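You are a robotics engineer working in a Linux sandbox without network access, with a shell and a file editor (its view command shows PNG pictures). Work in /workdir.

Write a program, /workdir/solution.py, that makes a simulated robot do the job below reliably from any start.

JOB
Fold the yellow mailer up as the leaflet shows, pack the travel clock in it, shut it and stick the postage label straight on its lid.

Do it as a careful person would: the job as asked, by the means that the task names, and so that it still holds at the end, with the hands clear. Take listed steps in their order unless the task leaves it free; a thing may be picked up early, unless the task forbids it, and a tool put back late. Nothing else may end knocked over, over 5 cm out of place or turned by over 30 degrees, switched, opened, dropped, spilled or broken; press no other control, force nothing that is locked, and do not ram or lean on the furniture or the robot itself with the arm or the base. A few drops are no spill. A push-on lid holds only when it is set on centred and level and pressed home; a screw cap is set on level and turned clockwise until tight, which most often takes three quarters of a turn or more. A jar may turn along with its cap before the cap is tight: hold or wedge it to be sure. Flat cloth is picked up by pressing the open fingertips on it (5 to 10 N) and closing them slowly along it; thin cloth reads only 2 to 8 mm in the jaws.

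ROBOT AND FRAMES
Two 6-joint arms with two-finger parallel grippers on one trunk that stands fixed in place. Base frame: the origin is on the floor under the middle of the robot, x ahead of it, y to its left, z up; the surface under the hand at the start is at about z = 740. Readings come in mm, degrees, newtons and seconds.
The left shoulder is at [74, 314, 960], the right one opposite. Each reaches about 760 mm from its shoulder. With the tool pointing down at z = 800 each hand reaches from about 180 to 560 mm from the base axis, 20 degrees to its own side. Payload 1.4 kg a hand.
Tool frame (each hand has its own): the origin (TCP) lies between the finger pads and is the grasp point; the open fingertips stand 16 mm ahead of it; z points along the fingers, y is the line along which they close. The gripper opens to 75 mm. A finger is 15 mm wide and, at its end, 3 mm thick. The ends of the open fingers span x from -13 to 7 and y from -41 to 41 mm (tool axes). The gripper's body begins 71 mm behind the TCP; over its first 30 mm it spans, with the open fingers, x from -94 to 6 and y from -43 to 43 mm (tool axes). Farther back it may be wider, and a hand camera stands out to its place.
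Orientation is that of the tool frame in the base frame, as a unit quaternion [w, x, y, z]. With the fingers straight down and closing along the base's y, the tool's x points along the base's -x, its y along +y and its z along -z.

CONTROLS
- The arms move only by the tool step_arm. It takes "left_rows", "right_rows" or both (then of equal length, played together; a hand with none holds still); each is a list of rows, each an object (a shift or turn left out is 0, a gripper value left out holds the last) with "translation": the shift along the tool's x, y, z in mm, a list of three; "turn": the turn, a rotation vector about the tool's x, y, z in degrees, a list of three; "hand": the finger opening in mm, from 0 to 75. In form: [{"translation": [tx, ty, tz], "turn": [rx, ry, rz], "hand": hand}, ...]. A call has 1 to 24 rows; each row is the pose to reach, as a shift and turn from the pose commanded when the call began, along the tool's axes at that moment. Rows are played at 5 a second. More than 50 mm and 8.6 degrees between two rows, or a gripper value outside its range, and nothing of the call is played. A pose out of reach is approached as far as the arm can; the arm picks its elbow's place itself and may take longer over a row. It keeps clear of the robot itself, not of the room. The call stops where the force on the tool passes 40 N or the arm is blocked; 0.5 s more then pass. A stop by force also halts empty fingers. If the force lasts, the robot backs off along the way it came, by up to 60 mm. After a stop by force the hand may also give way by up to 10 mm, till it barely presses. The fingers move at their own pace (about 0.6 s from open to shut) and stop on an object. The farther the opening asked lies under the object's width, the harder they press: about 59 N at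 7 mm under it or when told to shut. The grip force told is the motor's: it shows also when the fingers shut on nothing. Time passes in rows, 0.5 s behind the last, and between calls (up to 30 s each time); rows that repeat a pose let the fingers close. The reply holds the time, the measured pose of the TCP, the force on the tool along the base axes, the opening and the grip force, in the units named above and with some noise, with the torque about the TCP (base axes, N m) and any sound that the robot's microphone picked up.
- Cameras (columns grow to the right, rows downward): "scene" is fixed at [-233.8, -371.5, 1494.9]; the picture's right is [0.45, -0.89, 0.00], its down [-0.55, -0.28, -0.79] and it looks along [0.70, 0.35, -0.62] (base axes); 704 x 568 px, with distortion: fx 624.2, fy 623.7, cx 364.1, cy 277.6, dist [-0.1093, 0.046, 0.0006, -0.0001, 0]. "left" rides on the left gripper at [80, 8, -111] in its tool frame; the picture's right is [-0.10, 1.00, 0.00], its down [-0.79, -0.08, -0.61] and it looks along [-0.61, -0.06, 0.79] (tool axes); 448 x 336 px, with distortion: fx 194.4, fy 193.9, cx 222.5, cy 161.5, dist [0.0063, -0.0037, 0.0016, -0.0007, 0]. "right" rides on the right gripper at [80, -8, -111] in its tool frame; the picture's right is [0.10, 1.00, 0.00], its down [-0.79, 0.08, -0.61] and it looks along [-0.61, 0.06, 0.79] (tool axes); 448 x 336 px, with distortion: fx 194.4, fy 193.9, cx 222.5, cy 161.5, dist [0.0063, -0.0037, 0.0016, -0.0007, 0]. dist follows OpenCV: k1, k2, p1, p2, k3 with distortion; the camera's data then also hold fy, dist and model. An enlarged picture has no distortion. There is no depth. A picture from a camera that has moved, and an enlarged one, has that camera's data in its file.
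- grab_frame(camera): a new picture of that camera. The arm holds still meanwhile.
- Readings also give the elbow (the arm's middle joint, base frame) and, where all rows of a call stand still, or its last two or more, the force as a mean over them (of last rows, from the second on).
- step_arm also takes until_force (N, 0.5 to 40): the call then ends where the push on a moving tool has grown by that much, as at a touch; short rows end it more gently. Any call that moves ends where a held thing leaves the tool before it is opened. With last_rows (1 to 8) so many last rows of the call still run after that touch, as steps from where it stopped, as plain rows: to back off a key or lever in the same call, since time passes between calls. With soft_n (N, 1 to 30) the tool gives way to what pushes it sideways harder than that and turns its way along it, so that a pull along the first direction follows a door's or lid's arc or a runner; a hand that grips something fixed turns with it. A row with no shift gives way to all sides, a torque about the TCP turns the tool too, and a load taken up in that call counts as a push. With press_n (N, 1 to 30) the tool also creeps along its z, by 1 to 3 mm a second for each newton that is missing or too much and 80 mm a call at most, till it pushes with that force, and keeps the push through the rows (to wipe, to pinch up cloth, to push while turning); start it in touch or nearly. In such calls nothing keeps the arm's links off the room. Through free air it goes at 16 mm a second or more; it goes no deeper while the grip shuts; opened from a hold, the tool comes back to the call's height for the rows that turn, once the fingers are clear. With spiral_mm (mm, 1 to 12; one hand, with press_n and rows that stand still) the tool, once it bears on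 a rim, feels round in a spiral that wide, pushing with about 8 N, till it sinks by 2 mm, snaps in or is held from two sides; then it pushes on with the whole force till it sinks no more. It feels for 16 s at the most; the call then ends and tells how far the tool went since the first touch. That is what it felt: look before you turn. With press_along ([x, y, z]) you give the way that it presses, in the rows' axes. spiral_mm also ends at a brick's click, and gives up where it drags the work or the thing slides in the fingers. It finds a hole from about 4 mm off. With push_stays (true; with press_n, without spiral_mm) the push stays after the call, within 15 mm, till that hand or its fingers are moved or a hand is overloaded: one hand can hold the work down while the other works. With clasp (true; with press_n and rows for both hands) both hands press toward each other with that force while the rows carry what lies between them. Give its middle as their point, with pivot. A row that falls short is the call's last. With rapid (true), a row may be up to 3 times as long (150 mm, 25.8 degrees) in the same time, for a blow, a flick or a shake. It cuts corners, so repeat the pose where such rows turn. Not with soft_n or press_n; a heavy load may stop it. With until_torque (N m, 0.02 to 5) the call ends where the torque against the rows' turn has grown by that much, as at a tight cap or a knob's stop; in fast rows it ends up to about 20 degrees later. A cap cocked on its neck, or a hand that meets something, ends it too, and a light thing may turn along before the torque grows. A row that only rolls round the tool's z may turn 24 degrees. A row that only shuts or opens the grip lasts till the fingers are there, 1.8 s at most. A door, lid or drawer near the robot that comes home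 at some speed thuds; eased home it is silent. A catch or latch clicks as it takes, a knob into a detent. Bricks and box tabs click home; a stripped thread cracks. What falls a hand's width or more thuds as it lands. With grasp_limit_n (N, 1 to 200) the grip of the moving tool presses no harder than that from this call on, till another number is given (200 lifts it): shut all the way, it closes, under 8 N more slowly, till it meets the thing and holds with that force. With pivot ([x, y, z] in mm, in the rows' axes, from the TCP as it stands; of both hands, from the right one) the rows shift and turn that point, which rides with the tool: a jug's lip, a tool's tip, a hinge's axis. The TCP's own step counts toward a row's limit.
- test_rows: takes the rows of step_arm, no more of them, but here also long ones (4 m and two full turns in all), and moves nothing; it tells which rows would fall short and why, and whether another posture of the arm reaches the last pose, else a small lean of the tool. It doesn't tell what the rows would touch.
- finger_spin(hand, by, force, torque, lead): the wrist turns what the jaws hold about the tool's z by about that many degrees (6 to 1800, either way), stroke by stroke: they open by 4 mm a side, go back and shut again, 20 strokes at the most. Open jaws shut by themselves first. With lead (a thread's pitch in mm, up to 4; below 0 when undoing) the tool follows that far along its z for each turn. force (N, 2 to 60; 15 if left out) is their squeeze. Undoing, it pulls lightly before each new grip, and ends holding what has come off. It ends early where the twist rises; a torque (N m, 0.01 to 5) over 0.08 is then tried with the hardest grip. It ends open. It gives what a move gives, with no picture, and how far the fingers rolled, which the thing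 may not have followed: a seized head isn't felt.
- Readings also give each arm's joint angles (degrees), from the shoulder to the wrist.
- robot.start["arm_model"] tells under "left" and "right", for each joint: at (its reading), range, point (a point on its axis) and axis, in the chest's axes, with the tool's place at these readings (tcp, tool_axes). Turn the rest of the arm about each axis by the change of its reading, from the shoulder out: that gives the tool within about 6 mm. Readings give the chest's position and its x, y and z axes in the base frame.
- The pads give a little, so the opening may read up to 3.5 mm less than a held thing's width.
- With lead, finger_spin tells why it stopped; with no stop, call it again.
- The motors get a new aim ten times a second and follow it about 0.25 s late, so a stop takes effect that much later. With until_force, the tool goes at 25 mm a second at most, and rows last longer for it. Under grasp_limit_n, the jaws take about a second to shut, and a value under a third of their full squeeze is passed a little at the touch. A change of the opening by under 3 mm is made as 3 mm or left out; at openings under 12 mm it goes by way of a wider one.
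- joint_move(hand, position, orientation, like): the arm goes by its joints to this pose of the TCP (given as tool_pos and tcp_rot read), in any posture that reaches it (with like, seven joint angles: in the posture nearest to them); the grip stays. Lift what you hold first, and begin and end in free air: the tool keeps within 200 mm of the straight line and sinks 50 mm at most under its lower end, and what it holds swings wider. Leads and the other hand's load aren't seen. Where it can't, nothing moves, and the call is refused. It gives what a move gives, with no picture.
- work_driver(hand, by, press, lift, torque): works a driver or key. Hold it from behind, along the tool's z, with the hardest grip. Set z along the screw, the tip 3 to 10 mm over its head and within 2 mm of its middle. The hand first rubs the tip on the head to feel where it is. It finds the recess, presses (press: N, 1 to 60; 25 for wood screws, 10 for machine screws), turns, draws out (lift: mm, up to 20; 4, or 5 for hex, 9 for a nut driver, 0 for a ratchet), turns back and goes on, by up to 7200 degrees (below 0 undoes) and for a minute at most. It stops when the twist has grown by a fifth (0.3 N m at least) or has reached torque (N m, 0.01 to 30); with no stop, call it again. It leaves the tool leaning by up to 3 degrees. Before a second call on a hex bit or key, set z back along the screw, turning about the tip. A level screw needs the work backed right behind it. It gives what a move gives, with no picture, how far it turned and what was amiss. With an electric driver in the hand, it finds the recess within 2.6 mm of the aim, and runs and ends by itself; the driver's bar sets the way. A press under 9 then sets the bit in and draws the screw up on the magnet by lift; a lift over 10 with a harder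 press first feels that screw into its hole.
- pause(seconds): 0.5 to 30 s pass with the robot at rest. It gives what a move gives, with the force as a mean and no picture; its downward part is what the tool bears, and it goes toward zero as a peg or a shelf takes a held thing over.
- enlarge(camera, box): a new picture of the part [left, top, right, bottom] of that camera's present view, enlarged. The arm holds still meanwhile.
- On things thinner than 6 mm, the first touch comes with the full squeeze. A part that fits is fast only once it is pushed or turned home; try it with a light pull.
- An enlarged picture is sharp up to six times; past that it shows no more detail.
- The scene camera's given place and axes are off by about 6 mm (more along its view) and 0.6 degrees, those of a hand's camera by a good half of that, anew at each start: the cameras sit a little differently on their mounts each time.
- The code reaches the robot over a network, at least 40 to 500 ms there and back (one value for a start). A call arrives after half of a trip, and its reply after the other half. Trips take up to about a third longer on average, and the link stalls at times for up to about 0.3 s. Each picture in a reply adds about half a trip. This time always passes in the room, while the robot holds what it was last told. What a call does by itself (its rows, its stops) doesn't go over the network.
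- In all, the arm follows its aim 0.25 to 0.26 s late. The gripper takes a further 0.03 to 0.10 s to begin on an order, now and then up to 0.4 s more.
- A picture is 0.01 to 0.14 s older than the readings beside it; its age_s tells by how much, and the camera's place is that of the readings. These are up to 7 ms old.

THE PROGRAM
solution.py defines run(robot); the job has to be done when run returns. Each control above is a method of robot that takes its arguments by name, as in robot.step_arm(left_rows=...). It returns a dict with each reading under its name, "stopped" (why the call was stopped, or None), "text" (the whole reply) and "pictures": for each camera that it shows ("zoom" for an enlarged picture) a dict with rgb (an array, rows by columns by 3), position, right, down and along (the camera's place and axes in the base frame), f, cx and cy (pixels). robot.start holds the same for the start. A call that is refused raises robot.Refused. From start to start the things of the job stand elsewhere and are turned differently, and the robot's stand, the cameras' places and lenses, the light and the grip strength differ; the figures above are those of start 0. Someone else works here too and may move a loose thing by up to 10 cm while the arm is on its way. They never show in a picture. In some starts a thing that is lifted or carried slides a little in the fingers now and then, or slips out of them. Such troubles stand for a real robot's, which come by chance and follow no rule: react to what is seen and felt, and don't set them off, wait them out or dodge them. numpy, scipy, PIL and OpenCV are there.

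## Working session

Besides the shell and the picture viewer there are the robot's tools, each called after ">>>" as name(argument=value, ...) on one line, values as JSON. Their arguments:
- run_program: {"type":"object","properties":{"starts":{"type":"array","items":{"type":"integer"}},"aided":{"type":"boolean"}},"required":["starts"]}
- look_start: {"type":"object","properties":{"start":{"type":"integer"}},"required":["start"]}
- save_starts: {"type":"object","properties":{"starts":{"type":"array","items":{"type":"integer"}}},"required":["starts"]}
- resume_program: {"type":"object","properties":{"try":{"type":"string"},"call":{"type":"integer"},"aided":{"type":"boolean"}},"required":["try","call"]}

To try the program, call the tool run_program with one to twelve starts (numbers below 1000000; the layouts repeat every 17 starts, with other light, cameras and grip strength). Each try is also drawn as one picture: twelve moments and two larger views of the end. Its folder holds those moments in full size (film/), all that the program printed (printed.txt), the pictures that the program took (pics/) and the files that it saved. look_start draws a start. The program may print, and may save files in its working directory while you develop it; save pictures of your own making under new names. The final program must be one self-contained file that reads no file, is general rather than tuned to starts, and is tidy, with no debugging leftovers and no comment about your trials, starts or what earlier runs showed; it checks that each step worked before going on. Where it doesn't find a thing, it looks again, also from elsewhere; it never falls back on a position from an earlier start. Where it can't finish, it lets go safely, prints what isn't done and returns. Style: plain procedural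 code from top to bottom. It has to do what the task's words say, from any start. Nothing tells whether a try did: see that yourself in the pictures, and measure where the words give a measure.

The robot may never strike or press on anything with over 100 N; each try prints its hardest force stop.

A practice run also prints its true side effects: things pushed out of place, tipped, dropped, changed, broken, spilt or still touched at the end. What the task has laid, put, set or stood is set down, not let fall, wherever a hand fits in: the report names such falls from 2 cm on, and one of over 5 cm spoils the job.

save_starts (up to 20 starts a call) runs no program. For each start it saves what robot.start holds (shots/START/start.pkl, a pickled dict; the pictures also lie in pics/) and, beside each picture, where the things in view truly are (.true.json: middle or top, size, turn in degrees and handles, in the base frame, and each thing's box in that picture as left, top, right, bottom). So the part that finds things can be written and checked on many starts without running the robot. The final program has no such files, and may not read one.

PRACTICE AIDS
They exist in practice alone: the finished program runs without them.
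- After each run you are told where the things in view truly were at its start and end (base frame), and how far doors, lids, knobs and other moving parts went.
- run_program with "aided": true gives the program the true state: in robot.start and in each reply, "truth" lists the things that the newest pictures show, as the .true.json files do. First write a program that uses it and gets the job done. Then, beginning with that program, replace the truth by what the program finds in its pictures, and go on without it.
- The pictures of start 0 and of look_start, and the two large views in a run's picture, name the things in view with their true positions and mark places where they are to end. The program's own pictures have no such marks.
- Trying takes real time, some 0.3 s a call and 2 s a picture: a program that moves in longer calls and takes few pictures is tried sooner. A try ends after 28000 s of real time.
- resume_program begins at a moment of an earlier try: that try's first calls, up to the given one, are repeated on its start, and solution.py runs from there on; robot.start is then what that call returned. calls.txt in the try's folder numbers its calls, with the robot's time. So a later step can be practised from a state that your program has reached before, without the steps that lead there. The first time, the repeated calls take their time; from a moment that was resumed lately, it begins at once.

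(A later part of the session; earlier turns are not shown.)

View /workdir/pics/m.png

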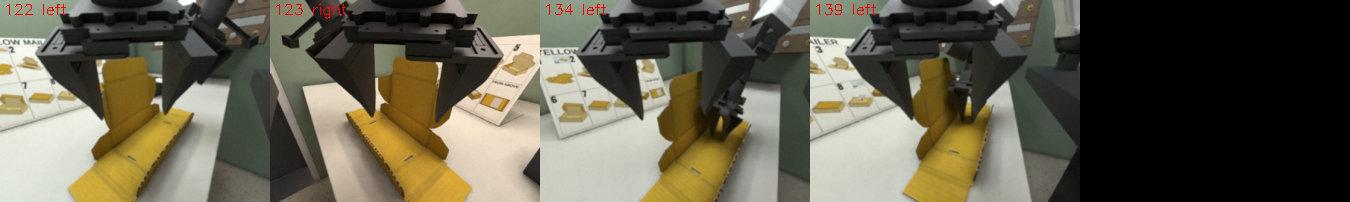

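```bash
cd /workdir && wc -l src/*.py dev/*.py && cat src/a_geom.py src/b_arm.py src/c_vis.py
```

```text
  105 src/a_geom.py
  247 src/b_arm.py
   57 src/c_vis.py
  134 src/d_blank.py
  107 src/e_cal.py
  168 src/f_fit.py
  255 src/g_fold.py
   98 dev/base.py
  216 dev/devtools.py
   33 dev/e1.py
   22 dev/kin.py
   29 dev/lay.py
   15 dev/m.py
   16 dev/m2.py
   15 dev/m3.py
   18 dev/m4.py
   30 dev/off.py
   19 dev/rect.py
   20 dev/t.py
   15 dev/util.py
   42 dev/vis0.py
   41 dev/x.py
 1702 total
import re

import cv2
import numpy as np
from scipy.ndimage import map_coordinates
from scipy.optimize import least_squares
from scipy.spatial.transform import Rotation

SIDES = ('left', 'right')
SIGN = {'left': -1, 'right': 1}
OTHER = {'left': 'right', 'right': 'left'}
X, Y, Z = np.eye(3)
TABLE = 740.0
TIP = np.array([0.0, 0.0, 16.0])
S = {}


class Failed(Exception):
    """A step of the job could not be done."""


# ---------------------------------------------------------------- geometry

def unit(v):
    v = np.asarray(v, float)
    return v / np.linalg.norm(v)


def cosd(a):
    return np.cos(np.radians(a))


def sind(a):
    return np.sin(np.radians(a))


def rot(axis, degrees):
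    return cv2.Rodrigues(unit(axis) * np.radians(degrees))[0]


def rotvec(R):
    """Rotation vector in degrees."""
    return np.degrees(Rotation.from_matrix(R).as_rotvec())


def pose(p=(0, 0, 0), R=None):
    T = np.eye(4)
    T[:3, 3] = p
    if R is not None:
        T[:3, :3] = R
    return T


def inv(T):
    return pose(-T[:3, :3].T @ T[:3, 3], T[:3, :3].T)


def apply(T, points):
    return np.asarray(points, float) @ T[:3, :3].T + T[:3, 3]


def twist(d):
    """Pose from a shift (mm) and a rotation vector (degrees)."""
    return pose(d[:3], cv2.Rodrigues(np.radians(np.asarray(d[3:6], float)))[0])


def untwist(T):
    return np.r_[T[:3, 3], rotvec(T[:3, :3])]


def about(point, axis, degrees):
    R = rot(axis, degrees)
    return pose(np.asarray(point, float) - R @ np.asarray(point, float), R)


def flat(x, y, yaw, z=TABLE):
    return pose([x, y, z], rot(Z, yaw))


def yaw_of(T):
    return np.degrees(np.arctan2(T[1, 0], T[0, 0]))


def wrap(angle, period=360):
    return (angle + period / 2) % period - period / 2


def axes(z, x=None, y=None):
    """Tool orientation from its z axis and the rough direction of its x or y axis."""
    z = unit(z)
    x = np.cross(y, z) if x is None else np.asarray(x, float)
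    x = unit(x - z * np.dot(x, z))
    return np.stack([x, np.cross(z, x), z], 1)


def tip_at(p, R, point=TIP):
    """Tool pose that puts a point of the tool at p."""
    return pose(np.asarray(p, float) - R @ np.asarray(point, float), R)


def between(A, B, t):
    R = A[:3, :3] @ cv2.Rodrigues(np.radians(t * rotvec(A[:3, :3].T @ B[:3, :3])))[0]
    return tip_at((1 - t) * apply(A, TIP) + t * apply(B, TIP), R)


# ---------------------------------------------------------------- arms

JOINTS = [0, 1, 3, 4, 5, 6]
STIFFNESS = np.array([80, 80, 80, 10, 10, 10.])
# An arm's calibration: joint offsets, base pose, camera mount, sag per N m, link stretch.
CAL_SPREAD = np.r_[1, 1.5, 1.5, 2, 2, 3, 8, 5, 4, .4, .5, .4, 3, 3, 3, .3, .4, .3, .1, .15, .8, .4, .7, .7]


def chain(side, q, stretch=(0, 0)):
    """Tool pose, joint points and joint axes of the nominal arm."""
    m = S['model'][side]
    T, points, directions = pose(S['chest']), [], []
    for k in range(6):
        if k in (2, 3):
            T = T @ pose(stretch[k - 2] * unit(m['point'][k] - m['point'][k - 1]))
        points.append(apply(T, m['point'][k]))
        directions.append(T[:3, :3] @ m['axis'][k])
        T = T @ about(m['point'][k], m['axis'][k], q[k] - m['at'][k])
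    return T @ m['tool'], np.array(points), np.array(directions)


def weight_torque(side, q):
    """Rough torque of the arm's own weight on each joint."""
    T, p, a = chain(side, q)
    centres = np.array([p[0], (p[1] + p[2]) / 2, (p[2] + p[3]) / 2, p[4], p[5], apply(T, [-44, 0, -85])])
    weights = np.array([0, 1.47, .98, .47, .4, .7]) * 9.81e-3
    levers = [weights[k:] @ (centres[k:] - p[k]) for k in range(6)]
    return np.array([r[0] * a[k, 1] - r[1] * a[k, 0] for k, r in enumerate(levers)])


def true_chain(side, q, cal, torque):
    T, p, a = chain(side, q + cal[:6] + np.r_[0, cal[18:22], 0] * torque, cal[22:24])
    shoulder = pose(p[0])
    B = shoulder @ twist(cal[6:12]) @ inv(shoulder)
    return B @ T, apply(B, p), a @ B[:3, :3].T


def solve(side, goal, q):
    """Joint readings at which the tool truly stands at the goal, and how far it falls short."""
    m = S['model'][side]
    q = np.array(q, float)
    for _ in range(25):
        T, p, a = true_chain(side, q, S['cal'][side], weight_torque(side, q))
        tip = apply(T, TIP)
        miss = np.r_[apply(goal, TIP) - tip, rotvec(goal[:3, :3] @ T[:3, :3].T)]
        jac = np.c_[np.radians(np.cross(a, tip - p)), a].T
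        for _ in range(2):
            step = np.linalg.solve(jac.T @ jac + 1e-3 * np.eye(6), jac.T @ miss)
            jac = jac * ~(((q <= m['low']) & (step < 0)) | ((q >= m['high']) & (step > 0)))
        step *= min(1, 15 / max(np.abs(step).max(), 1e-9))
        q, before = np.clip(q + step, m['low'], m['high']), q
        if np.abs(q - before).max() < .05:
            break
    return q, np.linalg.norm(miss)


def joints(side):
    return np.array(S['reply'][side + '_joint angles'], float)[JOINTS]


def read_pose(side):
    w, x, y, z = S['reply'][side + '_tcp_rot']
    return pose(S['reply'][side + '_tool_pos'], Rotation.from_quat([x, y, z, w]).as_matrix())


def tool(side):
    """Where the tool truly is, by the readings and the calibration."""
    q = joints(side)
    return true_chain(side, q, S['cal'][side], weight_torque(side, q))[0] @ inv(chain(side, q)[0]) @ read_pose(side)


def opening(side):
    return S['reply'][side + '_opening']


def resync(side):
    S['cmd'][side] = read_pose(side)
    S['q'][side] = joints(side)
    S['aim'][side] = tool(side)
    S['push'][side] = np.zeros(3)


def begin(robot):
    start = robot.start
    S.update(robot=robot, reply=start, chest=np.round(start['chest position']), sounds='')
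    for key in ('model', 'cal', 'mount', 'cmd', 'q', 'aim', 'hand', 'way', 'lag', 'lags', 'push', 'angles'):
        S[key] = {}
    for side in SIDES:
        m = start['arm_model'][side]
        limits = np.array(m['range'], float)[JOINTS]
        S['model'][side] = {
            'at': np.array(m['at'], float)[JOINTS], 'point': np.array(m['point'], float)[JOINTS],
            'axis': np.array([unit(m['axis'][j]) for j in JOINTS]), 'low': limits[:, 0] + [3, 3, 24, 3, 3, 3],
            'high': limits[:, 1] - 3,
            'tool': pose(m['tcp'], Rotation.from_matrix(np.array(m['tool_axes']).T).as_matrix())}
        S['cal'][side] = np.zeros(len(CAL_SPREAD))
        S['mount'][side] = inv(read_pose(side)) @ camera_pose(start['pictures'][side])
        S['hand'][side] = opening(side)
        S['way'][side] = np.zeros(6)
        S['lag'][side] = np.zeros((3, 6))
        S['lags'][side] = []
        resync(side)


def command(side, goal, push):
    """The pose to command so that the soft arm comes to rest at the goal, its fingertips pushing with that force."""
    q = solve(side, goal, S['q'][side])[0]
    S['way'][side] = np.clip(S['way'][side] + (q - S['q'][side]) / .15, -1, 1)
    S['q'][side] = q
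    friction, sag, bias = S['lag'][side]
    T, p, a = chain(side, q)
    strain = np.degrees(np.cross(a, apply(T, TIP) - p) @ push / 1000 / STIFFNESS)
    return chain(side, q + friction * S['way'][side] + sag * weight_torque(side, q) + bias + strain)[0]


def learn_lag(side):
    """With the arm at rest in free air, update its joints' friction and sag."""
    q = joints(side)
    T, p, a = chain(side, q)
    now, cmd = read_pose(side), S['cmd'][side]
    jac = np.c_[np.radians(np.cross(a, now[:3, 3] - p)), a].T
    behind = np.linalg.solve(jac, np.r_[cmd[:3, 3] - now[:3, 3], rotvec(cmd[:3, :3] @ now[:3, :3].T)])
    S['lags'][side].append((behind, S['way'][side].copy(), weight_torque(side, q)))
    behind, way, torque = map(np.array, zip(*S['lags'][side]))
    for k in range(6):
        A = np.r_[np.c_[way[:, k], torque[:, k], np.ones(len(way))], np.diag([.7, .5, 1.])]
        S['lag'][side][:, k] = np.linalg.lstsq(A, np.r_[np.clip(behind[:, k], -2.5, 2.5), .15, 0, 0], rcond=None)[0]


def play(paths, carrying=False, **options):
    """Play paths (side: list of (true pose, opening, push)) together. False if the robot stopped early."""
    count = max(map(len, paths.values()))
    steps, last = [], dict(S['cmd'])
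    for i in range(count):
        goals = {side: path[min(i, len(path) - 1)] for side, path in paths.items()}
        cmds = {side: command(side, goals[side][0], goals[side][2]) for side in paths}
        planned(goals)
        moves = [untwist(inv(last[side]) @ cmds[side]) for side in paths]
        parts = 1 + int(max(max(np.linalg.norm(d[:3]) / 47, np.linalg.norm(d[3:]) / 8.3) for d in moves))
        for k in range(1, parts + 1):
            steps.append({side: (between(last[side], cmds[side], k / parts), goals[side][1]) for side in paths})
        last.update(cmds)
    for side in paths:
        S['aim'][side], _, S['push'][side] = paths[side][-1]
    while steps:
        batch = steps[:24 if len(steps) <= 24 else 20]
        rows = {side + '_rows': [] for side in paths}
        for side in paths:
            for step in batch:
                d, hand = untwist(inv(S['cmd'][side]) @ step[side][0]), step[side][1]
                row = {'translation': d[:3].tolist(), 'turn': d[3:].tolist()}
                if hand is not None:
                    row['hand'] = S['hand'][side] = float(np.clip(hand, 0, 75))
                rows[side + '_rows'].append(row)
        S['reply'] = S['robot'].step_arm(**rows, **options)
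        for side in paths:
            S['cmd'][side] = batch[-1][side][0]
        heard()
        parted = re.search(r'row (\d+) \((\w+) hand\): the held thing left', S['reply']['stopped'] or '')
        if parted and not carrying:
            S['cmd'].update({side: read_pose(side) for side in paths})
            batch = batch[:min(int(parted[1]), len(steps) - 1)]
        elif S['reply']['stopped'] or 'out of reach' in S['reply']['text']:
            note('STOPPED', S['reply']['stopped'], S['reply']['text'].partition('as the arm can: ')[2].split('\n')[0])
            for side in paths:
                resync(side)
            return False
        steps = steps[len(batch):]
    return True


def move(left=None, right=None, hands=(None, None), pushes=(None, None), mm=35, rows=1, hold=0, **options):
    """Move either or both tools through a pose or a list of poses, at most mm a row and at least rows a leg.

    A pose in a list may be a tuple (pose, push) or (pose, push, opening). Pushes are in the mailer's axes."""
    ways = {}
    for side, way, hand, push in zip(SIDES, (left, right), hands, pushes):
        if way is not None:
            ways[side] = [(S['aim'][side], S['push'][side], None)]
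            for stop in way if isinstance(way, list) else [way]:
                T, force, gap = (stop + (hand,))[:3] if isinstance(stop, tuple) else (stop, push, hand)
                ways[side].append((T, np.zeros(3) if force is None else S['M'][:3, :3] @ force, gap))
    paths = {side: [] for side in ways}
    for i in range(1, max(map(len, ways.values()))):
        legs = {side: (way[min(i - 1, len(way) - 1)], way[min(i, len(way) - 1)]) for side, way in ways.items()}
        count = max(rows, 1 + int(max(max(np.linalg.norm(apply(b[0], TIP) - apply(a[0], TIP)) / (mm + .01),
                                          np.linalg.norm(untwist(inv(a[0]) @ b[0])[3:]) / 7.6) for a, b in legs.values())))
        for side, (a, b) in legs.items():
            paths[side] += [(between(a[0], b[0], t), b[2], a[1] + t * (b[1] - a[1])) for t in np.arange(1, count + 1) / count]
    return play({side: path + path[-1:] * hold for side, path in paths.items()}, **options)


def go(side, way, hand=None, push=None, **options):
    return move(**{side: way}, hands=(hand, hand), pushes=(push, push), **options)


def grip(side, hand, rows=2, **options):
    return play({side: [(S['aim'][side], hand, S['push'][side])] * rows}, **options)


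def settle(side, goal, tolerance=.7, tries=3):
    """Correct the tool in free air until the readings put it at the goal."""
    for _ in range(tries):
        miss = apply(goal, TIP) - apply(tool(side), TIP)
        if np.linalg.norm(miss) < tolerance:
            return
        way = S['way'][side].copy()
        go(side, pose(.7 * miss) @ S['aim'][side])


def wait(seconds):
    S['reply'] = S['robot'].pause(seconds=seconds)
    heard()


def hand_axes(side, heading, lean=0, tilt=0, roll=0):
    """Fingers down, leaning toward a heading (degrees inward from straight ahead), the camera behind them.

    A tilt turns the pad of the outer finger upward."""
    R = rot(Z, SIGN[side] * heading) @ rot(X, SIGN[side] * tilt) @ rot(Y, -lean) @ axes(-Z, x=-X)
    return R @ rot(Z, -SIGN[side] * roll)


def hand_parts(gap):
    """The hand's shape in the tool frame, as the corners of convex parts."""
    def block(xs, ys, zs):
        return [(x, y, z) for x in xs for y in ys for z in zs]
    sections = [(16.5, -3, 2), (-20, -37, 9), (-38, -53, 17), (-52, -90, 27), (-66, -90, 27)]
    parts = [block((-92, 8), (-45, 45), (-66, -86)), block((-70, -18), (-26, 26), (-86, -200)),
             block((-18, 105), (-20, 20), (-104, -138))]
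    for s in (-1, 1):
        parts += [[p for z, x, y in sections[k:k + 2] for p in block((x, 7.5), (s * gap / 2, s * (gap / 2 + y)), (z,))] for k in range(4)]
    return np.array(parts, float)



def wrist_points(side, T, gap=0):
    """Where the wrist would be with the tool at T; None if that is out of reach or the hand would meet the trunk."""
    q, short = solve(side, T, [SIGN[side] * 35, 50, 70, 60, 90, 0])
    corners = apply(T, hand_parts(gap).reshape(-1, 3))
    if short > 1 or ((corners[:, 0] < 170) & (corners[:, 2] < 855)).any():
        return None
    return np.r_[chain(side, q)[1][3:], apply(T, [[-44, 0, -70], [50, 0, -120]])]


def apart(a, b):
    return np.linalg.norm(a[:, None] - b, axis=2).min()
# ---------------------------------------------------------------- cameras

def camera_pose(picture):
    R = np.array([picture['right'], picture['down'], picture['along']], float).T
    return pose(picture['position'], Rotation.from_matrix(R).as_matrix())


def pixels(view, c):
    """Pixels of points given in the camera's frame."""
    depth = np.maximum(c[..., 2], 1)
    x, y = np.clip(c[..., 0] / depth, -1.7, 1.7), np.clip(c[..., 1] / depth, -1.7, 1.7)
    if view.get('dist') is not None:
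        k1, k2, p1, p2, k3 = view['dist']
        r2 = np.minimum(x * x + y * y, 2.5)
        g = 1 + k1 * r2 + k2 * r2 ** 2 + k3 * r2 ** 3
        x, y = x * g + 2 * p1 * x * y + p2 * (r2 + 2 * x * x), y * g + p1 * (r2 + 2 * y * y) + 2 * p2 * x * y
    return np.stack([view['f'] * x + view['cx'], view.get('fy', view['f']) * y + view['cy']], -1)


def project(view, points):
    return pixels(view, apply(inv(view['pose']), points))


def rays(view, points):
    """Directions through pixels, in the camera's frame."""
    K = np.array([[view['f'], 0, view['cx']], [0, view.get('fy', view['f']), view['cy']], [0, 0, 1.]])
    dist = np.array(view['dist'], float) if view.get('dist') is not None else None
    q = cv2.undistortPoints(np.asarray(points, float).reshape(-1, 1, 2), K, dist)[:, 0]
    return np.c_[q, np.ones(len(q))]


def on_level(view, points, z):
    """Where the rays through pixels meet the level z."""
    d = rays(view, points) @ view['pose'][:3, :3].T
    return view['pose'][:3, 3] + d * ((z - view['pose'][2, 3]) / d[:, 2])[:, None]


def look(camera, box=None):
    """A new picture, with the calibrated pose of its camera."""
    if box is None:
        view = dict(S['robot'].grab_frame(camera=camera)['pictures'][camera])
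    else:
        view = dict(S['robot'].enlarge(camera=camera, box=[int(v) for v in box])['pictures']['zoom'])
    view['name'], view['load'] = camera, np.linalg.norm(S['push'].get(camera, 10))
    if camera == 'scene':
        view['pose'] = S.get('scene fix', np.eye(4)) @ camera_pose(view)
    else:
        view['pose'] = tool(camera) @ twist(S['cal'][camera][12:18]) @ S['mount'][camera]
    view['tools'] = {side: (tool(side), opening(side), joints(side)) for side in SIDES}
    keep(view)
    return view


def sample(image, q):
    return map_coordinates(image, [q[..., 1], q[..., 0]], order=1, mode='nearest')
```

```bash
cd /workdir && cat src/f_fit.py src/g_fold.py
```

```text
# ---------------------------------------------------------------- following the mailer's shape

NAMES = list(PANELS)


def panel_map():
    """The number of the panel at each square millimetre of the flat blank."""
    raster = np.full((501, 501), -1, np.int32)
    for k, name in enumerate(NAMES):
        cv2.fillPoly(raster, [np.int32(np.array(PANELS[name][3]) + 250.5)], k)
    return raster


PANEL_MAP = panel_map()


def panel_at(points):
    cell = np.clip(points[..., :2] + 250.5, 0, 500).astype(int)
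    return PANEL_MAP[cell[..., 1], cell[..., 0]]


def panel_edges():
    """Points on all panels' outlines: place, outward normal, panel, and the crease that they lie on or -1."""
    rows = np.array([[*e, k] for k, name in enumerate(NAMES) for e in edge_points(PANELS[name][3], 5)])
    own, beyond = rows[:, 4].astype(int), panel_at(rows[:, :2] + 3.5 * rows[:, 2:4])
    parents = np.array([NAMES.index(PANELS[name][0] or 'floor') for name in NAMES])
    crease = np.where(beyond < 0, -1, np.where(parents[own] == beyond, own, np.where(parents[beyond] == own, beyond, -1)))
    return np.c_[rows[:, :2], np.full(len(rows), CARD / 2)], np.c_[rows[:, 2:4], np.zeros(len(rows))], own, crease


EDGE, EDGE_OUT, EDGE_PANEL, EDGE_CREASE = panel_edges()


def fill_convex(mask, view, points, value=1):
    c = apply(inv(view['pose']), points)
    if (c[:, 2] > 5).any():
        cv2.fillConvexPoly(mask, cv2.convexHull(np.int32(np.round(pixels(view, c)))), value)


def hand_mask(view):
    """Where the two hands are in a picture."""
    mask = np.zeros(view['rgb'].shape[:2], np.uint8)
    for side, (T, gap, _) in view['tools'].items():
        for k, part in enumerate(hand_parts(gap)):
            if side != view['name'] or k not in (1, 2):
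                fill_convex(mask, view, apply(T, part))
    return cv2.dilate(mask, np.ones((7, 7), np.uint8))


def prepare(view):
    rgb = view['rgb'].astype(np.float32)
    tint = cv2.GaussianBlur(rgb[..., :2].mean(2) - rgb[..., 2], (0, 0), .6)
    view['yellow'], view['hands'] = yellow_mask(view), hand_mask(view)
    view['tint'] = tint / (np.median(tint[view['yellow']]) if view['yellow'].any() else 100)
    return view


def placed_edges(angles, faces, chosen=slice(None)):
    """The edge points on the given faces (+1: the inside) and their outward normals, in the mailer's frame."""
    T = np.array(list(panel_poses(angles).values()))[EDGE_PANEL[chosen]]
    points = EDGE[chosen] + np.outer(faces, Z) * CARD / 2
    return np.einsum('nij,nj->ni', T[:, :3, :3], points) + T[:, :3, 3], np.einsum('nij,nj->ni', T[:, :3, :3], EDGE_OUT[chosen])


def shown_edges(view, M, angles):
    """The edge points that a picture should show: their numbers, faces, pixels and outward directions."""
    eye, backs = apply(inv(M), view['pose'][:3, 3]), [inv(T) for T in panel_poses(angles).values()]
    eyes = np.array([apply(B, eye) for B in backs]) - Z * CARD / 2
    faces = np.sign(eyes[EDGE_PANEL, 2])
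    points, out = placed_edges(angles, faces)
    bent = np.array([abs(angles.get(name, 0)) > 30 for name in NAMES] + [True])
    ok = bent[EDGE_CREASE] & (np.abs(eyes[EDGE_PANEL, 2]) > .15 * np.linalg.norm(points - eye, axis=1))
    for k, B in enumerate(backs):
        p = apply(B, points) - Z * CARD / 2
        crossing = p + (eyes[k] - p) * (p[:, 2] / (p[:, 2] - eyes[k, 2] + 1e-9))[:, None]
        ok &= ~((p[:, 2] * eyes[k, 2] < 0) & (panel_at(crossing) == k))
    C = inv(view['pose']) @ M
    q = pixels(view, apply(C, points))
    ok &= (apply(C, points)[:, 2] > 20) & (q > 4).all(1) & (q < np.array(view['tint'].shape[::-1]) - 5).all(1)
    chosen = np.nonzero(ok)[0]
    chosen = chosen[view['hands'][np.int32(q[chosen, 1]), np.int32(q[chosen, 0])] == 0]
    points, out, q = points[chosen], out[chosen], q[chosen]
    face_normals = np.array([B[2, :3] for B in backs])[EDGE_PANEL[chosen]]
    normal = (pixels(view, apply(C, points + np.cross(face_normals, out))) - q)[:, ::-1] * [-1, 1] * faces[chosen, None]
    return chosen, faces[chosen], q, normal / (np.linalg.norm(normal, axis=1)[:, None] + 1e-9)


def edge_steps(view, q, normal, reach):
    """Along each normal, where the yellow falls off most steeply, and by how much."""
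    steps = np.arange(-reach - 1, reach + 1.1, .5)
    t = sample(view['tint'], q[:, None] + steps[:, None] * normal[:, None])
    fall = t[:, :-4] - t[:, 4:]
    return strongest(np.maximum(fall, -.6 * fall * (t[:, :-4] > .45)) * (1 - .3 * np.abs(steps[2:-2]) / reach), steps[2:-2])


def outline_match(view, M, angles):
    """How well the mailer's shape covers the yellow in a picture, from 0 to 1."""
    mask = np.zeros(view['yellow'][::2, ::2].shape, np.uint8)
    for name, T in panel_poses(angles).items():
        corners = apply(M @ T, [(x, y, CARD / 2) for x, y in PANELS[name][3]])
        cv2.fillPoly(mask, [np.int32(project(view, corners) * 4)], 1, shift=3)
    free = view['hands'][::2, ::2] == 0
    mask, yellow = (mask > 0) & free, view['yellow'][::2, ::2] & free
    return (mask & yellow).sum() / ((mask | yellow).sum() + 1)


def edge_match(view, M, angles):
    _, _, q, normal = shown_edges(view, M, angles)
    return (np.minimum(edge_steps(view, q, normal, 2)[1], .3) - .08).sum() / .22 if len(q) else 0


def scan_crease(views, name, candidates):
    """Set a crease to the angle that fits the pictures best."""
    def score(angle):
        angles = {**S['angles'], name: angle}
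        return sum(edge_match(v, S['M'], angles) + 400 * outline_match(v, S['M'], angles) for v in views)
    S['angles'][name] = float(max(candidates, key=score))


def refine(views, names, reaches=(10, 6, 4, 3), spread=8):
    """Fit the mailer's place and the named creases to the edges in the pictures. Gives the share of edges found."""
    M0, angles0 = S['M'], dict(S['angles'])
    x = np.zeros(3 + len(names) + 6 * len(views))
    held = any(S['push'][side][2] < -5 for side in SIDES)
    scale = np.r_[[.3, .3, .1] if held else [20, 20, 10], [spread] * len(names), np.outer([1 + v['load'] / 2 for v in views], [.7, .7, .7, .2, .2, .2]).ravel()]

    def unpack(x):
        cameras = [v['pose'] @ twist(d) for v, d in zip(views, x[3 + len(names):].reshape(-1, 6))]
        return M0 @ flat(*x[:3], z=0), {**angles0, **{n: angles0.get(n, 0) + d for n, d in zip(names, x[3:])}}, cameras

    def misses(x):
        M, angles, cameras = unpack(x)
        return np.concatenate([((pixels(v, apply(inv(C) @ M, placed_edges(angles, faces, chosen)[0])) - q) * normal).sum(1)
                               for v, C, (chosen, faces, q, normal) in zip(views, cameras, found)])
    for reach in reaches:
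        M, angles, cameras = unpack(x)
        found, shown = [], 1
        for view, C in zip(views, cameras):
            chosen, faces, q, normal = shown_edges({**view, 'pose': C}, M, angles)
            shift, height = edge_steps(view, q, normal, reach)
            found.append([a[height > .12] for a in (chosen, faces, q + shift[:, None] * normal, normal)])
            shown += len(chosen)
        r = misses(x)
        jac = np.array([(misses(x + .01 * e) - r) / .01 for e in np.eye(len(x))]).T
        step = np.zeros(len(x))
        for width in np.geomspace(reach, max(.6, reach / 5), 8):
            w = 1 / (1 + ((r + jac @ step) / width) ** 2) ** 2
            step = -np.linalg.solve(jac.T * w @ jac + np.diag(2 / scale ** 2), jac.T @ (w * r) + 2 * x / scale ** 2)
        x = x + step
    S['M'], S['angles'], _ = unpack(x)
    share = (np.abs(misses(x)) < 1).sum() / shown
    fitted(share, shown, x[:3], names)
    return share


def survey(ranges, sides=SIDES):
    """Look at the mailer and bring its place and the given creases (name: range of angles) up to date."""
    views = [prepare(look(side)) for side in sides]
    for name, (low, high) in ranges.items():
        scan_crease(views, name, np.arange(low, high + 1, 4))
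    return refine(views, [name for name in NAMES if name in S['angles']])


def on_panel(name, x, y, z=CARD / 2, angles=None):
    """The frame of a panel at a point of it, in the base frame."""
    return S['M'] @ panel_poses({**S['angles'], **(angles or {})})[name] @ pose([x, y, z])


# ---------------------------------------------------------------- folding

def own(side, p):
    """A point or direction in the mailer's frame, given with x toward the hand's own side."""
    return np.array([SIGN[side] * p[0], p[1], p[2]], float)


def pad(side, gap=0, x=6.5, z=17.4):
    """A point on the outer finger's pad (the inner finger's with a negative gap); by default its foremost corner."""
    return np.array([x, -SIGN[side] * gap / 2, z])


def at(side, p, heading=90, lean=0, tilt=0, point=None):
    """Tool pose that puts a point of the tool at a place on the mailer (x toward the hand's own side)."""
    return S['M'] @ tip_at(own(side, p), rot(Z, 90) @ hand_axes(side, heading, lean, tilt), pad(side) if point is None else point)


def raised(T, height):
    return pose([0, 0, height]) @ T


def rise(side, height, hand=None):
    go(side, raised(S['aim'][side], height), hand)


def parked(side):
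    return at(side, (220, 30, 140), 80, 0)


def shifted(T, x=0, y=0, z=0):
    """A pose shifted along the mailer's axes."""
    return pose(S['M'][:3, :3] @ [x, y, z]) @ T


def hold_down(side, x, y, gap=50, lean=40, force=16, heading=90, before=0):
    """Press the mailer on the table with both fingertips, coming down that much before the place."""
    T = at(side, (x, y, CARD), heading, lean)
    go(side, [shifted(T, 0, -before, 70), shifted(T, 0, -before, 12), raised(T, 8)], gap)
    go(side, [raised(T, -1), (T, -force * Z)], rows=3)


def let_up(side, height=70, before=0):
    T = S['aim'][side]
    go(side, [(T, S['push'][side][2] / 2 * Z), T, raised(T, 3), raised(T, 8), shifted(T, 0, -before, 12), shifted(T, 0, -before, height)])


def catch_edge(side, x, y, heading, finger, gap, force):
    """Get a fingertip under a flat panel: press the pad on its edge and rock the finger on the table."""
    inward = finger * np.array([-cosd(heading), -sind(heading), 0])
    push = own(side, force * inward)

    def stance(past, z, lean=0, tilt=10, turn=10):
        return at(side, np.array([x, y, z]) + past * inward, heading + finger * turn, lean, finger * tilt, pad(side, finger * gap))
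    go(side, [stance(-9, 50), stance(-7, 8)], gap)
    go(side, [stance(-7, -1), stance(2, -1), (stance(-1, 0), push - 2.5 * Z)], mm=4, rows=2)
    go(side, [(stance(-1, 0, 22, 10, 9), push - Z), (stance(1, 0, 38, 26, 0), push)])
    return inward


def turn_up(side, x, y, heading, finger, length, force, top, seconds=0, start=0):
    """Get a finger behind a panel's free edge, turn the panel up about its crease and let it spring back."""
    gap = 40
    inward = finger * np.array([-cosd(heading), -sind(heading), 0])

    def stance(a, load=1, back=0):
        out, along = sind(a) * Z - cosd(a) * inward, cosd(a) * Z + sind(a) * inward
        p = np.array([x, y, CARD / 2]) + (length - back) * inward + (length - np.interp(a, [45, 85], [5, 10])) * out - 2 * along
        push = force * np.interp(a, [0, 130], [.75, 1.3]) * along - np.interp(a, [20, 45, 85], [3.5, 2.2, 0]) * out
        tilt = finger * np.interp(a, [50, 95, 130], [26, 0, -10])
        return at(side, p, heading, 38, tilt, pad(side, finger * gap)), own(side, load * push)
    if start < 10:
        catch_edge(side, x, y, heading, finger, gap, force + 3.6)
    else:
        first = max(start - 14, 5)
        outside = stance(first, 0, 9)[0]
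        go(side, [raised(outside, 50), outside], gap)
        go(side, [stance(first, 0), stance(first + 3)], mm=6, rows=2)
    go(side, [stance(a) for a in np.linspace(max(25, start), top, int(top / 12))], mm=6)
    if seconds:
        wait(seconds)
    go(side, [stance(.85 * top, .6), stance(.7 * top, .3), stance(.55 * top, 0), stance(.35 * top, 0), stance(.35 * top, 0, 22)], rows=2)


def reach_axes(side, places):
    """An orientation, as upright as may be, in which the shut fingertips reach all these places."""
    for lean in (10, 0, 22, 34):
        for heading in (30, 60, 5):
            R = hand_axes(side, heading, lean)
            if all(wrist_points(side, tip_at(p + z * Z, R)) is not None for p in places for z in (0, 70)):
                return R
    raise Failed('a place is out of reach of the %s hand' % side)


def slide_blank(goal):
    """Drag the flat blank to a place with two fingertips. It follows them by about 70 %, so go in strokes."""
    pairs = np.array([[(-110, 0, CARD), (110, 0, CARD)], [(0, 150, CARD), (0, -40, CARD)]])
    for _ in range(10):
        pair = max([*pairs, *pairs[:, ::-1]], key=lambda pair: (S['M'][:3, :3] @ (pair[0] - pair[1]))[1])
        here = apply(S['M'], pair)
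        miss = np.linalg.norm(apply(goal, pair) - here, axis=1).max()
        if miss < 9:
            return
        ways = apply(between(S['M'], goal, min(1, 80 / miss)), pair) - here
        downs, strokes = [], []
        for side, p, d in zip(SIDES, here, ways):
            R = reach_axes(side, [p - .2 * d, p + 1.2 * d + 10 * unit(d)])
            A, B = tip_at(p - .2 * d, R, pad(side)), tip_at(p + 1.2 * d, R, pad(side))
            push = S['M'][:3, :3].T @ (2.2 * d / max(np.linalg.norm(d), 8) - 6 * Z)
            downs.append([raised(A, 60), raised(A, 8)])
            strokes.append([(A, -6 * Z), (A, push), (B, push), (B, -4 * Z), raised(B, 12)])
        move(*downs, hands=(0, 0))
        move(*strokes, mm=15, rows=2)
        find_blank()
    raise Failed('the flat mailer could not be slid to the working place')


def raise_wing():
    move(at('left', (140, 110, 80), 10, 5, 10), at('right', (60, 150, 90), 90, 35))
    hold_down('right', 35, 155, 70, 35, 20)
    turn_up('left', 116.8, 154, 0, 1, 40.2, 2.4, 88)
    rise('left', 50)
    let_up('right', 70)


def break_creases():
    """Lift the blank by its left wing against the held front wall, then against the held floor."""
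    def handle(a, crease=51.5, x=92, load=0):
        T = S['M'] @ about([0, crease, CARD / 2], X, a) @ inv(S['M']) @ on_panel('left wing', -x, 158)
        return T @ tip_at([0, 0, 0], rot(Z, 4) @ axes(X, x=-Y)), load * np.array([0, -sind(a), cosd(a)])
    hold_down('right', 30, -70, 14, 38, 20)
    go('left', [handle(0, x=135), handle(0)], 22, mm=20)
    grip('left', 0)
    go('left', [handle(a, -51.5, load=1) for a in (15, 30, 47, 47, 47)] + [handle(a, -51.5) for a in (32, 20)], mm=25)
    let_up('right', 50)
    go('left', handle(0), mm=25)
    hold_down('right', 0, 5, 50, 38, 16)
    go('left', [handle(a, load=1.8) for a in (15, 32, 50, 68)], mm=15, hold=10)
    go('left', [handle(50), handle(33)], mm=15)
    grip('left', 22)
    go('left', handle(33, x=150))
    let_up('right', 90)


def twist_wing(side, angle, rest):
    """Take a wing of the upright lid by its faces and turn it to an angle, then back to where it will rest."""
    def handle(a, r=27):
        T = on_panel(name, SIGN[side] * (76.6 + r), 163, angles={name: a})
        return T @ pose(R=axes(own(side, (-1, -1, 0)), x=own(side, (1, -1, 0))))
    name = side + ' wing'
    now = S['angles'].get(name, 0)
    go(side, [raised(handle(now, 75), 15), handle(now)], 36)
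    grip(side, 0)
    go(side, [handle(a) for a in np.linspace(now, angle, 9)[1:]], hold=8)
    go(side, [handle(a) for a in np.linspace(angle, rest, 4)[1:]])
    grip(side, 30)
    go(side, raised(handle(rest, 75), 15))


def set_back_wall():
    def behind(a, x=86):
        r, drop = (133, 20) if a < 90 else (113, 0)
        T = at('right', (x, 56 + r * cosd(a), r * sind(a) - drop), np.interp(a, [45, 90], [90, 100]), 38)
        return T, np.interp(a - rest, [0, 15, 100], [0, 1.6, 2.1]) * np.array([0, -sind(max(a, 90)), cosd(max(a, 90))])
    rest = S['angles']['back']
    first = pose(S['M'][:3, 1] * 16) @ behind(rest)[0]
    move(at('left', (180, 0, 90), 90, 35), [at('right', (120, 40, 120), 90, 38), pose(S['M'][:3, :3] @ [25, 0, 55]) @ first])
    hold_down('left', 172, 0, 70, 35, 25)
    go('right', first, 0)
    go('right', [behind(a) for a in np.linspace(rest, 90, 5)], mm=15)
    go('right', [behind(a) for a in np.linspace(102, 148, 5)], mm=15)
    wait(7)
    go('right', [(behind(a)[0], None) for a in (130, 110, 90, 68)] + [behind(68, 140)[0]], mm=20)
    let_up('left')


def watch(side, target=(70, 0, 25), heading=45, lean=28, distance=120):
    """Tool pose from which the hand's camera sees a place past the fingertips."""
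    return at(side, target, heading, lean, point=[0, 0, 16 + distance])


def set_front_wall():
    move(at('left', (100, -35, 90), 70, 34), at('right', (90, -70, 90), 90, 38))
    hold_down('left', 42, 11, 14, 36, 25, 70, 35)
    turn_up('right', 45, -99.6, 90, -1, 48.1, 4, 146, 7, S['angles']['front'])
    rise('right', 60)


def fold_ear(side, wall):
    """Sweep an ear far past its right angle with a fingertip, low down so that its wall stays put."""
    def stance(a, load=1, r=39):
        T = inv(S['M']) @ on_panel(name, SIGN[side] * (84.9 + r), np.interp(a, [0, 70], [63, 70]) * way, -2, {name: a})
        if wall == 'back':
            posture = 0, np.interp(a, [0, 50], [0, 38]), 26
        else:
            posture = 88, np.interp(a, [0, 80], [20, 44]), np.interp(a, [60, 120], [-27, -12])
        return at(side, own(side, T[:3, 3]), *posture, pad(side, -gap, 3)), load * np.interp(a, [0, 15, 130], [0, 1, 1.5]) * T[:3, 2]
    name, way, gap = '%s %s ear' % (side, wall), 1 if wall == 'back' else -1, 0 if wall == 'back' else 32
    first = stance(-8, 0, 58)[0]
    go(side, [raised(first, 60), first, stance(-10, 0)], gap)
    go(side, [stance(a) for a in (0, 20, 40, 60, 80, 100, 116, 130)], rows=2, hold=8)
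    go(side, [stance(115, .5), stance(90, 0), stance(65, 0), stance(45, 0), raised(stance(45)[0], 60)])


def right_walls(side):
    """Folding the ears has pushed the front and back walls outward: push them upright again."""
    outside = at(side, (66, -84, 36), 80, 34, -8)
    go(side, [raised(outside, 50), outside, (shifted(outside, 0, 29), 2 * Y), outside, raised(outside, 70)], 0, mm=20)
    edge = apply(inv(S['M']), on_panel('tuck', 0, 242)[:3, 3])
    behind = at(side, (55, edge[1] + 15, edge[2] - 16), 50, 25)
    go(side, [at(side, (110, -50, 215), 60, 25), raised(behind, 40), behind])
    go(side, [at(side, (55, 40, 176), 50, 25), raised(behind, 4), raised(behind, 45), at(side, (130, -30, 215), 50, 25)], mm=25)


def raise_side_wall(side):
    turn_up(side, 193, 0, 0, 1, 104.5, 1.1, 95)
    rise(side, 60)


def rolling(side, outer, roll, r, tilt, force, gap, inward=0):
    """The hand with its inner fingertip on the inner wall, at these angles of the outer wall and of the roll."""
    top = min(.7 * roll, 70)
    T = inv(S['M']) @ on_panel(side + ' inner', SIGN[side] * (143.1 + r), 0, -2,
                               {side + ' outer': outer, side + ' top': top, side + ' inner': roll - top})
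    return at(side, own(side, T[:3, 3]), 0, 36, tilt, pad(side, -gap)), force * T[:3, 2] - own(side, inward * X), gap


def roll_side_wall(side):
    """Stand the side wall up with the inner finger and roll it over the ears."""
    rest = S['angles'][side + ' outer']
    first = rolling(side, rest - 18, 0, 56, 22, 0, 50)
    go(side, [raised(first[0], 50), first], 50)
    go(side, [rolling(side, *p) for p in ((rest - 5, 0, 38, 22, .5, 50, 1), (70, 8, 36, 20, 1.1, 50), (86, 16, 34, 15, 1.3, 50))], mm=10)
    go(side, [rolling(side, 86, a, 33, 15, f, 50) for a, f in ((50, 1.8), (75, 2.1), (95, 2.4), (110, 2.6), (125, 2.6))]
       + [rolling(side, 88, 135, 34, 10, 1, 40)], mm=5)


def draw_walls(side):
    """Bear on this side's two ears and draw them together, which stands the front and back walls upright."""
    def stance(z, force, gap):
        return at(side, (92, 0, z), 90, 50, 0, [7.5, 0, 3]), -force * Z, gap
    go(side, [stance(80, 0, 46), stance(52, 0, 46)])
    look(side)
    for p in ((46, 6, 46), (43.5, 7, 39), (41, 8, 32), (38, 8, 25), (36, 8, 18)):
        go(side, stance(*p), rows=2)
    look(side)


def lock_side_wall(side):
    for a,g in ((150,30),(162,23),(172,16)):
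        go(side, rolling(side, 89, a, 32, np.interp(a, [135, 170], [10, 0]), 0, g, 1), mm=4)
    look(side)
    grip(side, 0, grasp_limit_n=25)
    look(side); shot()
```

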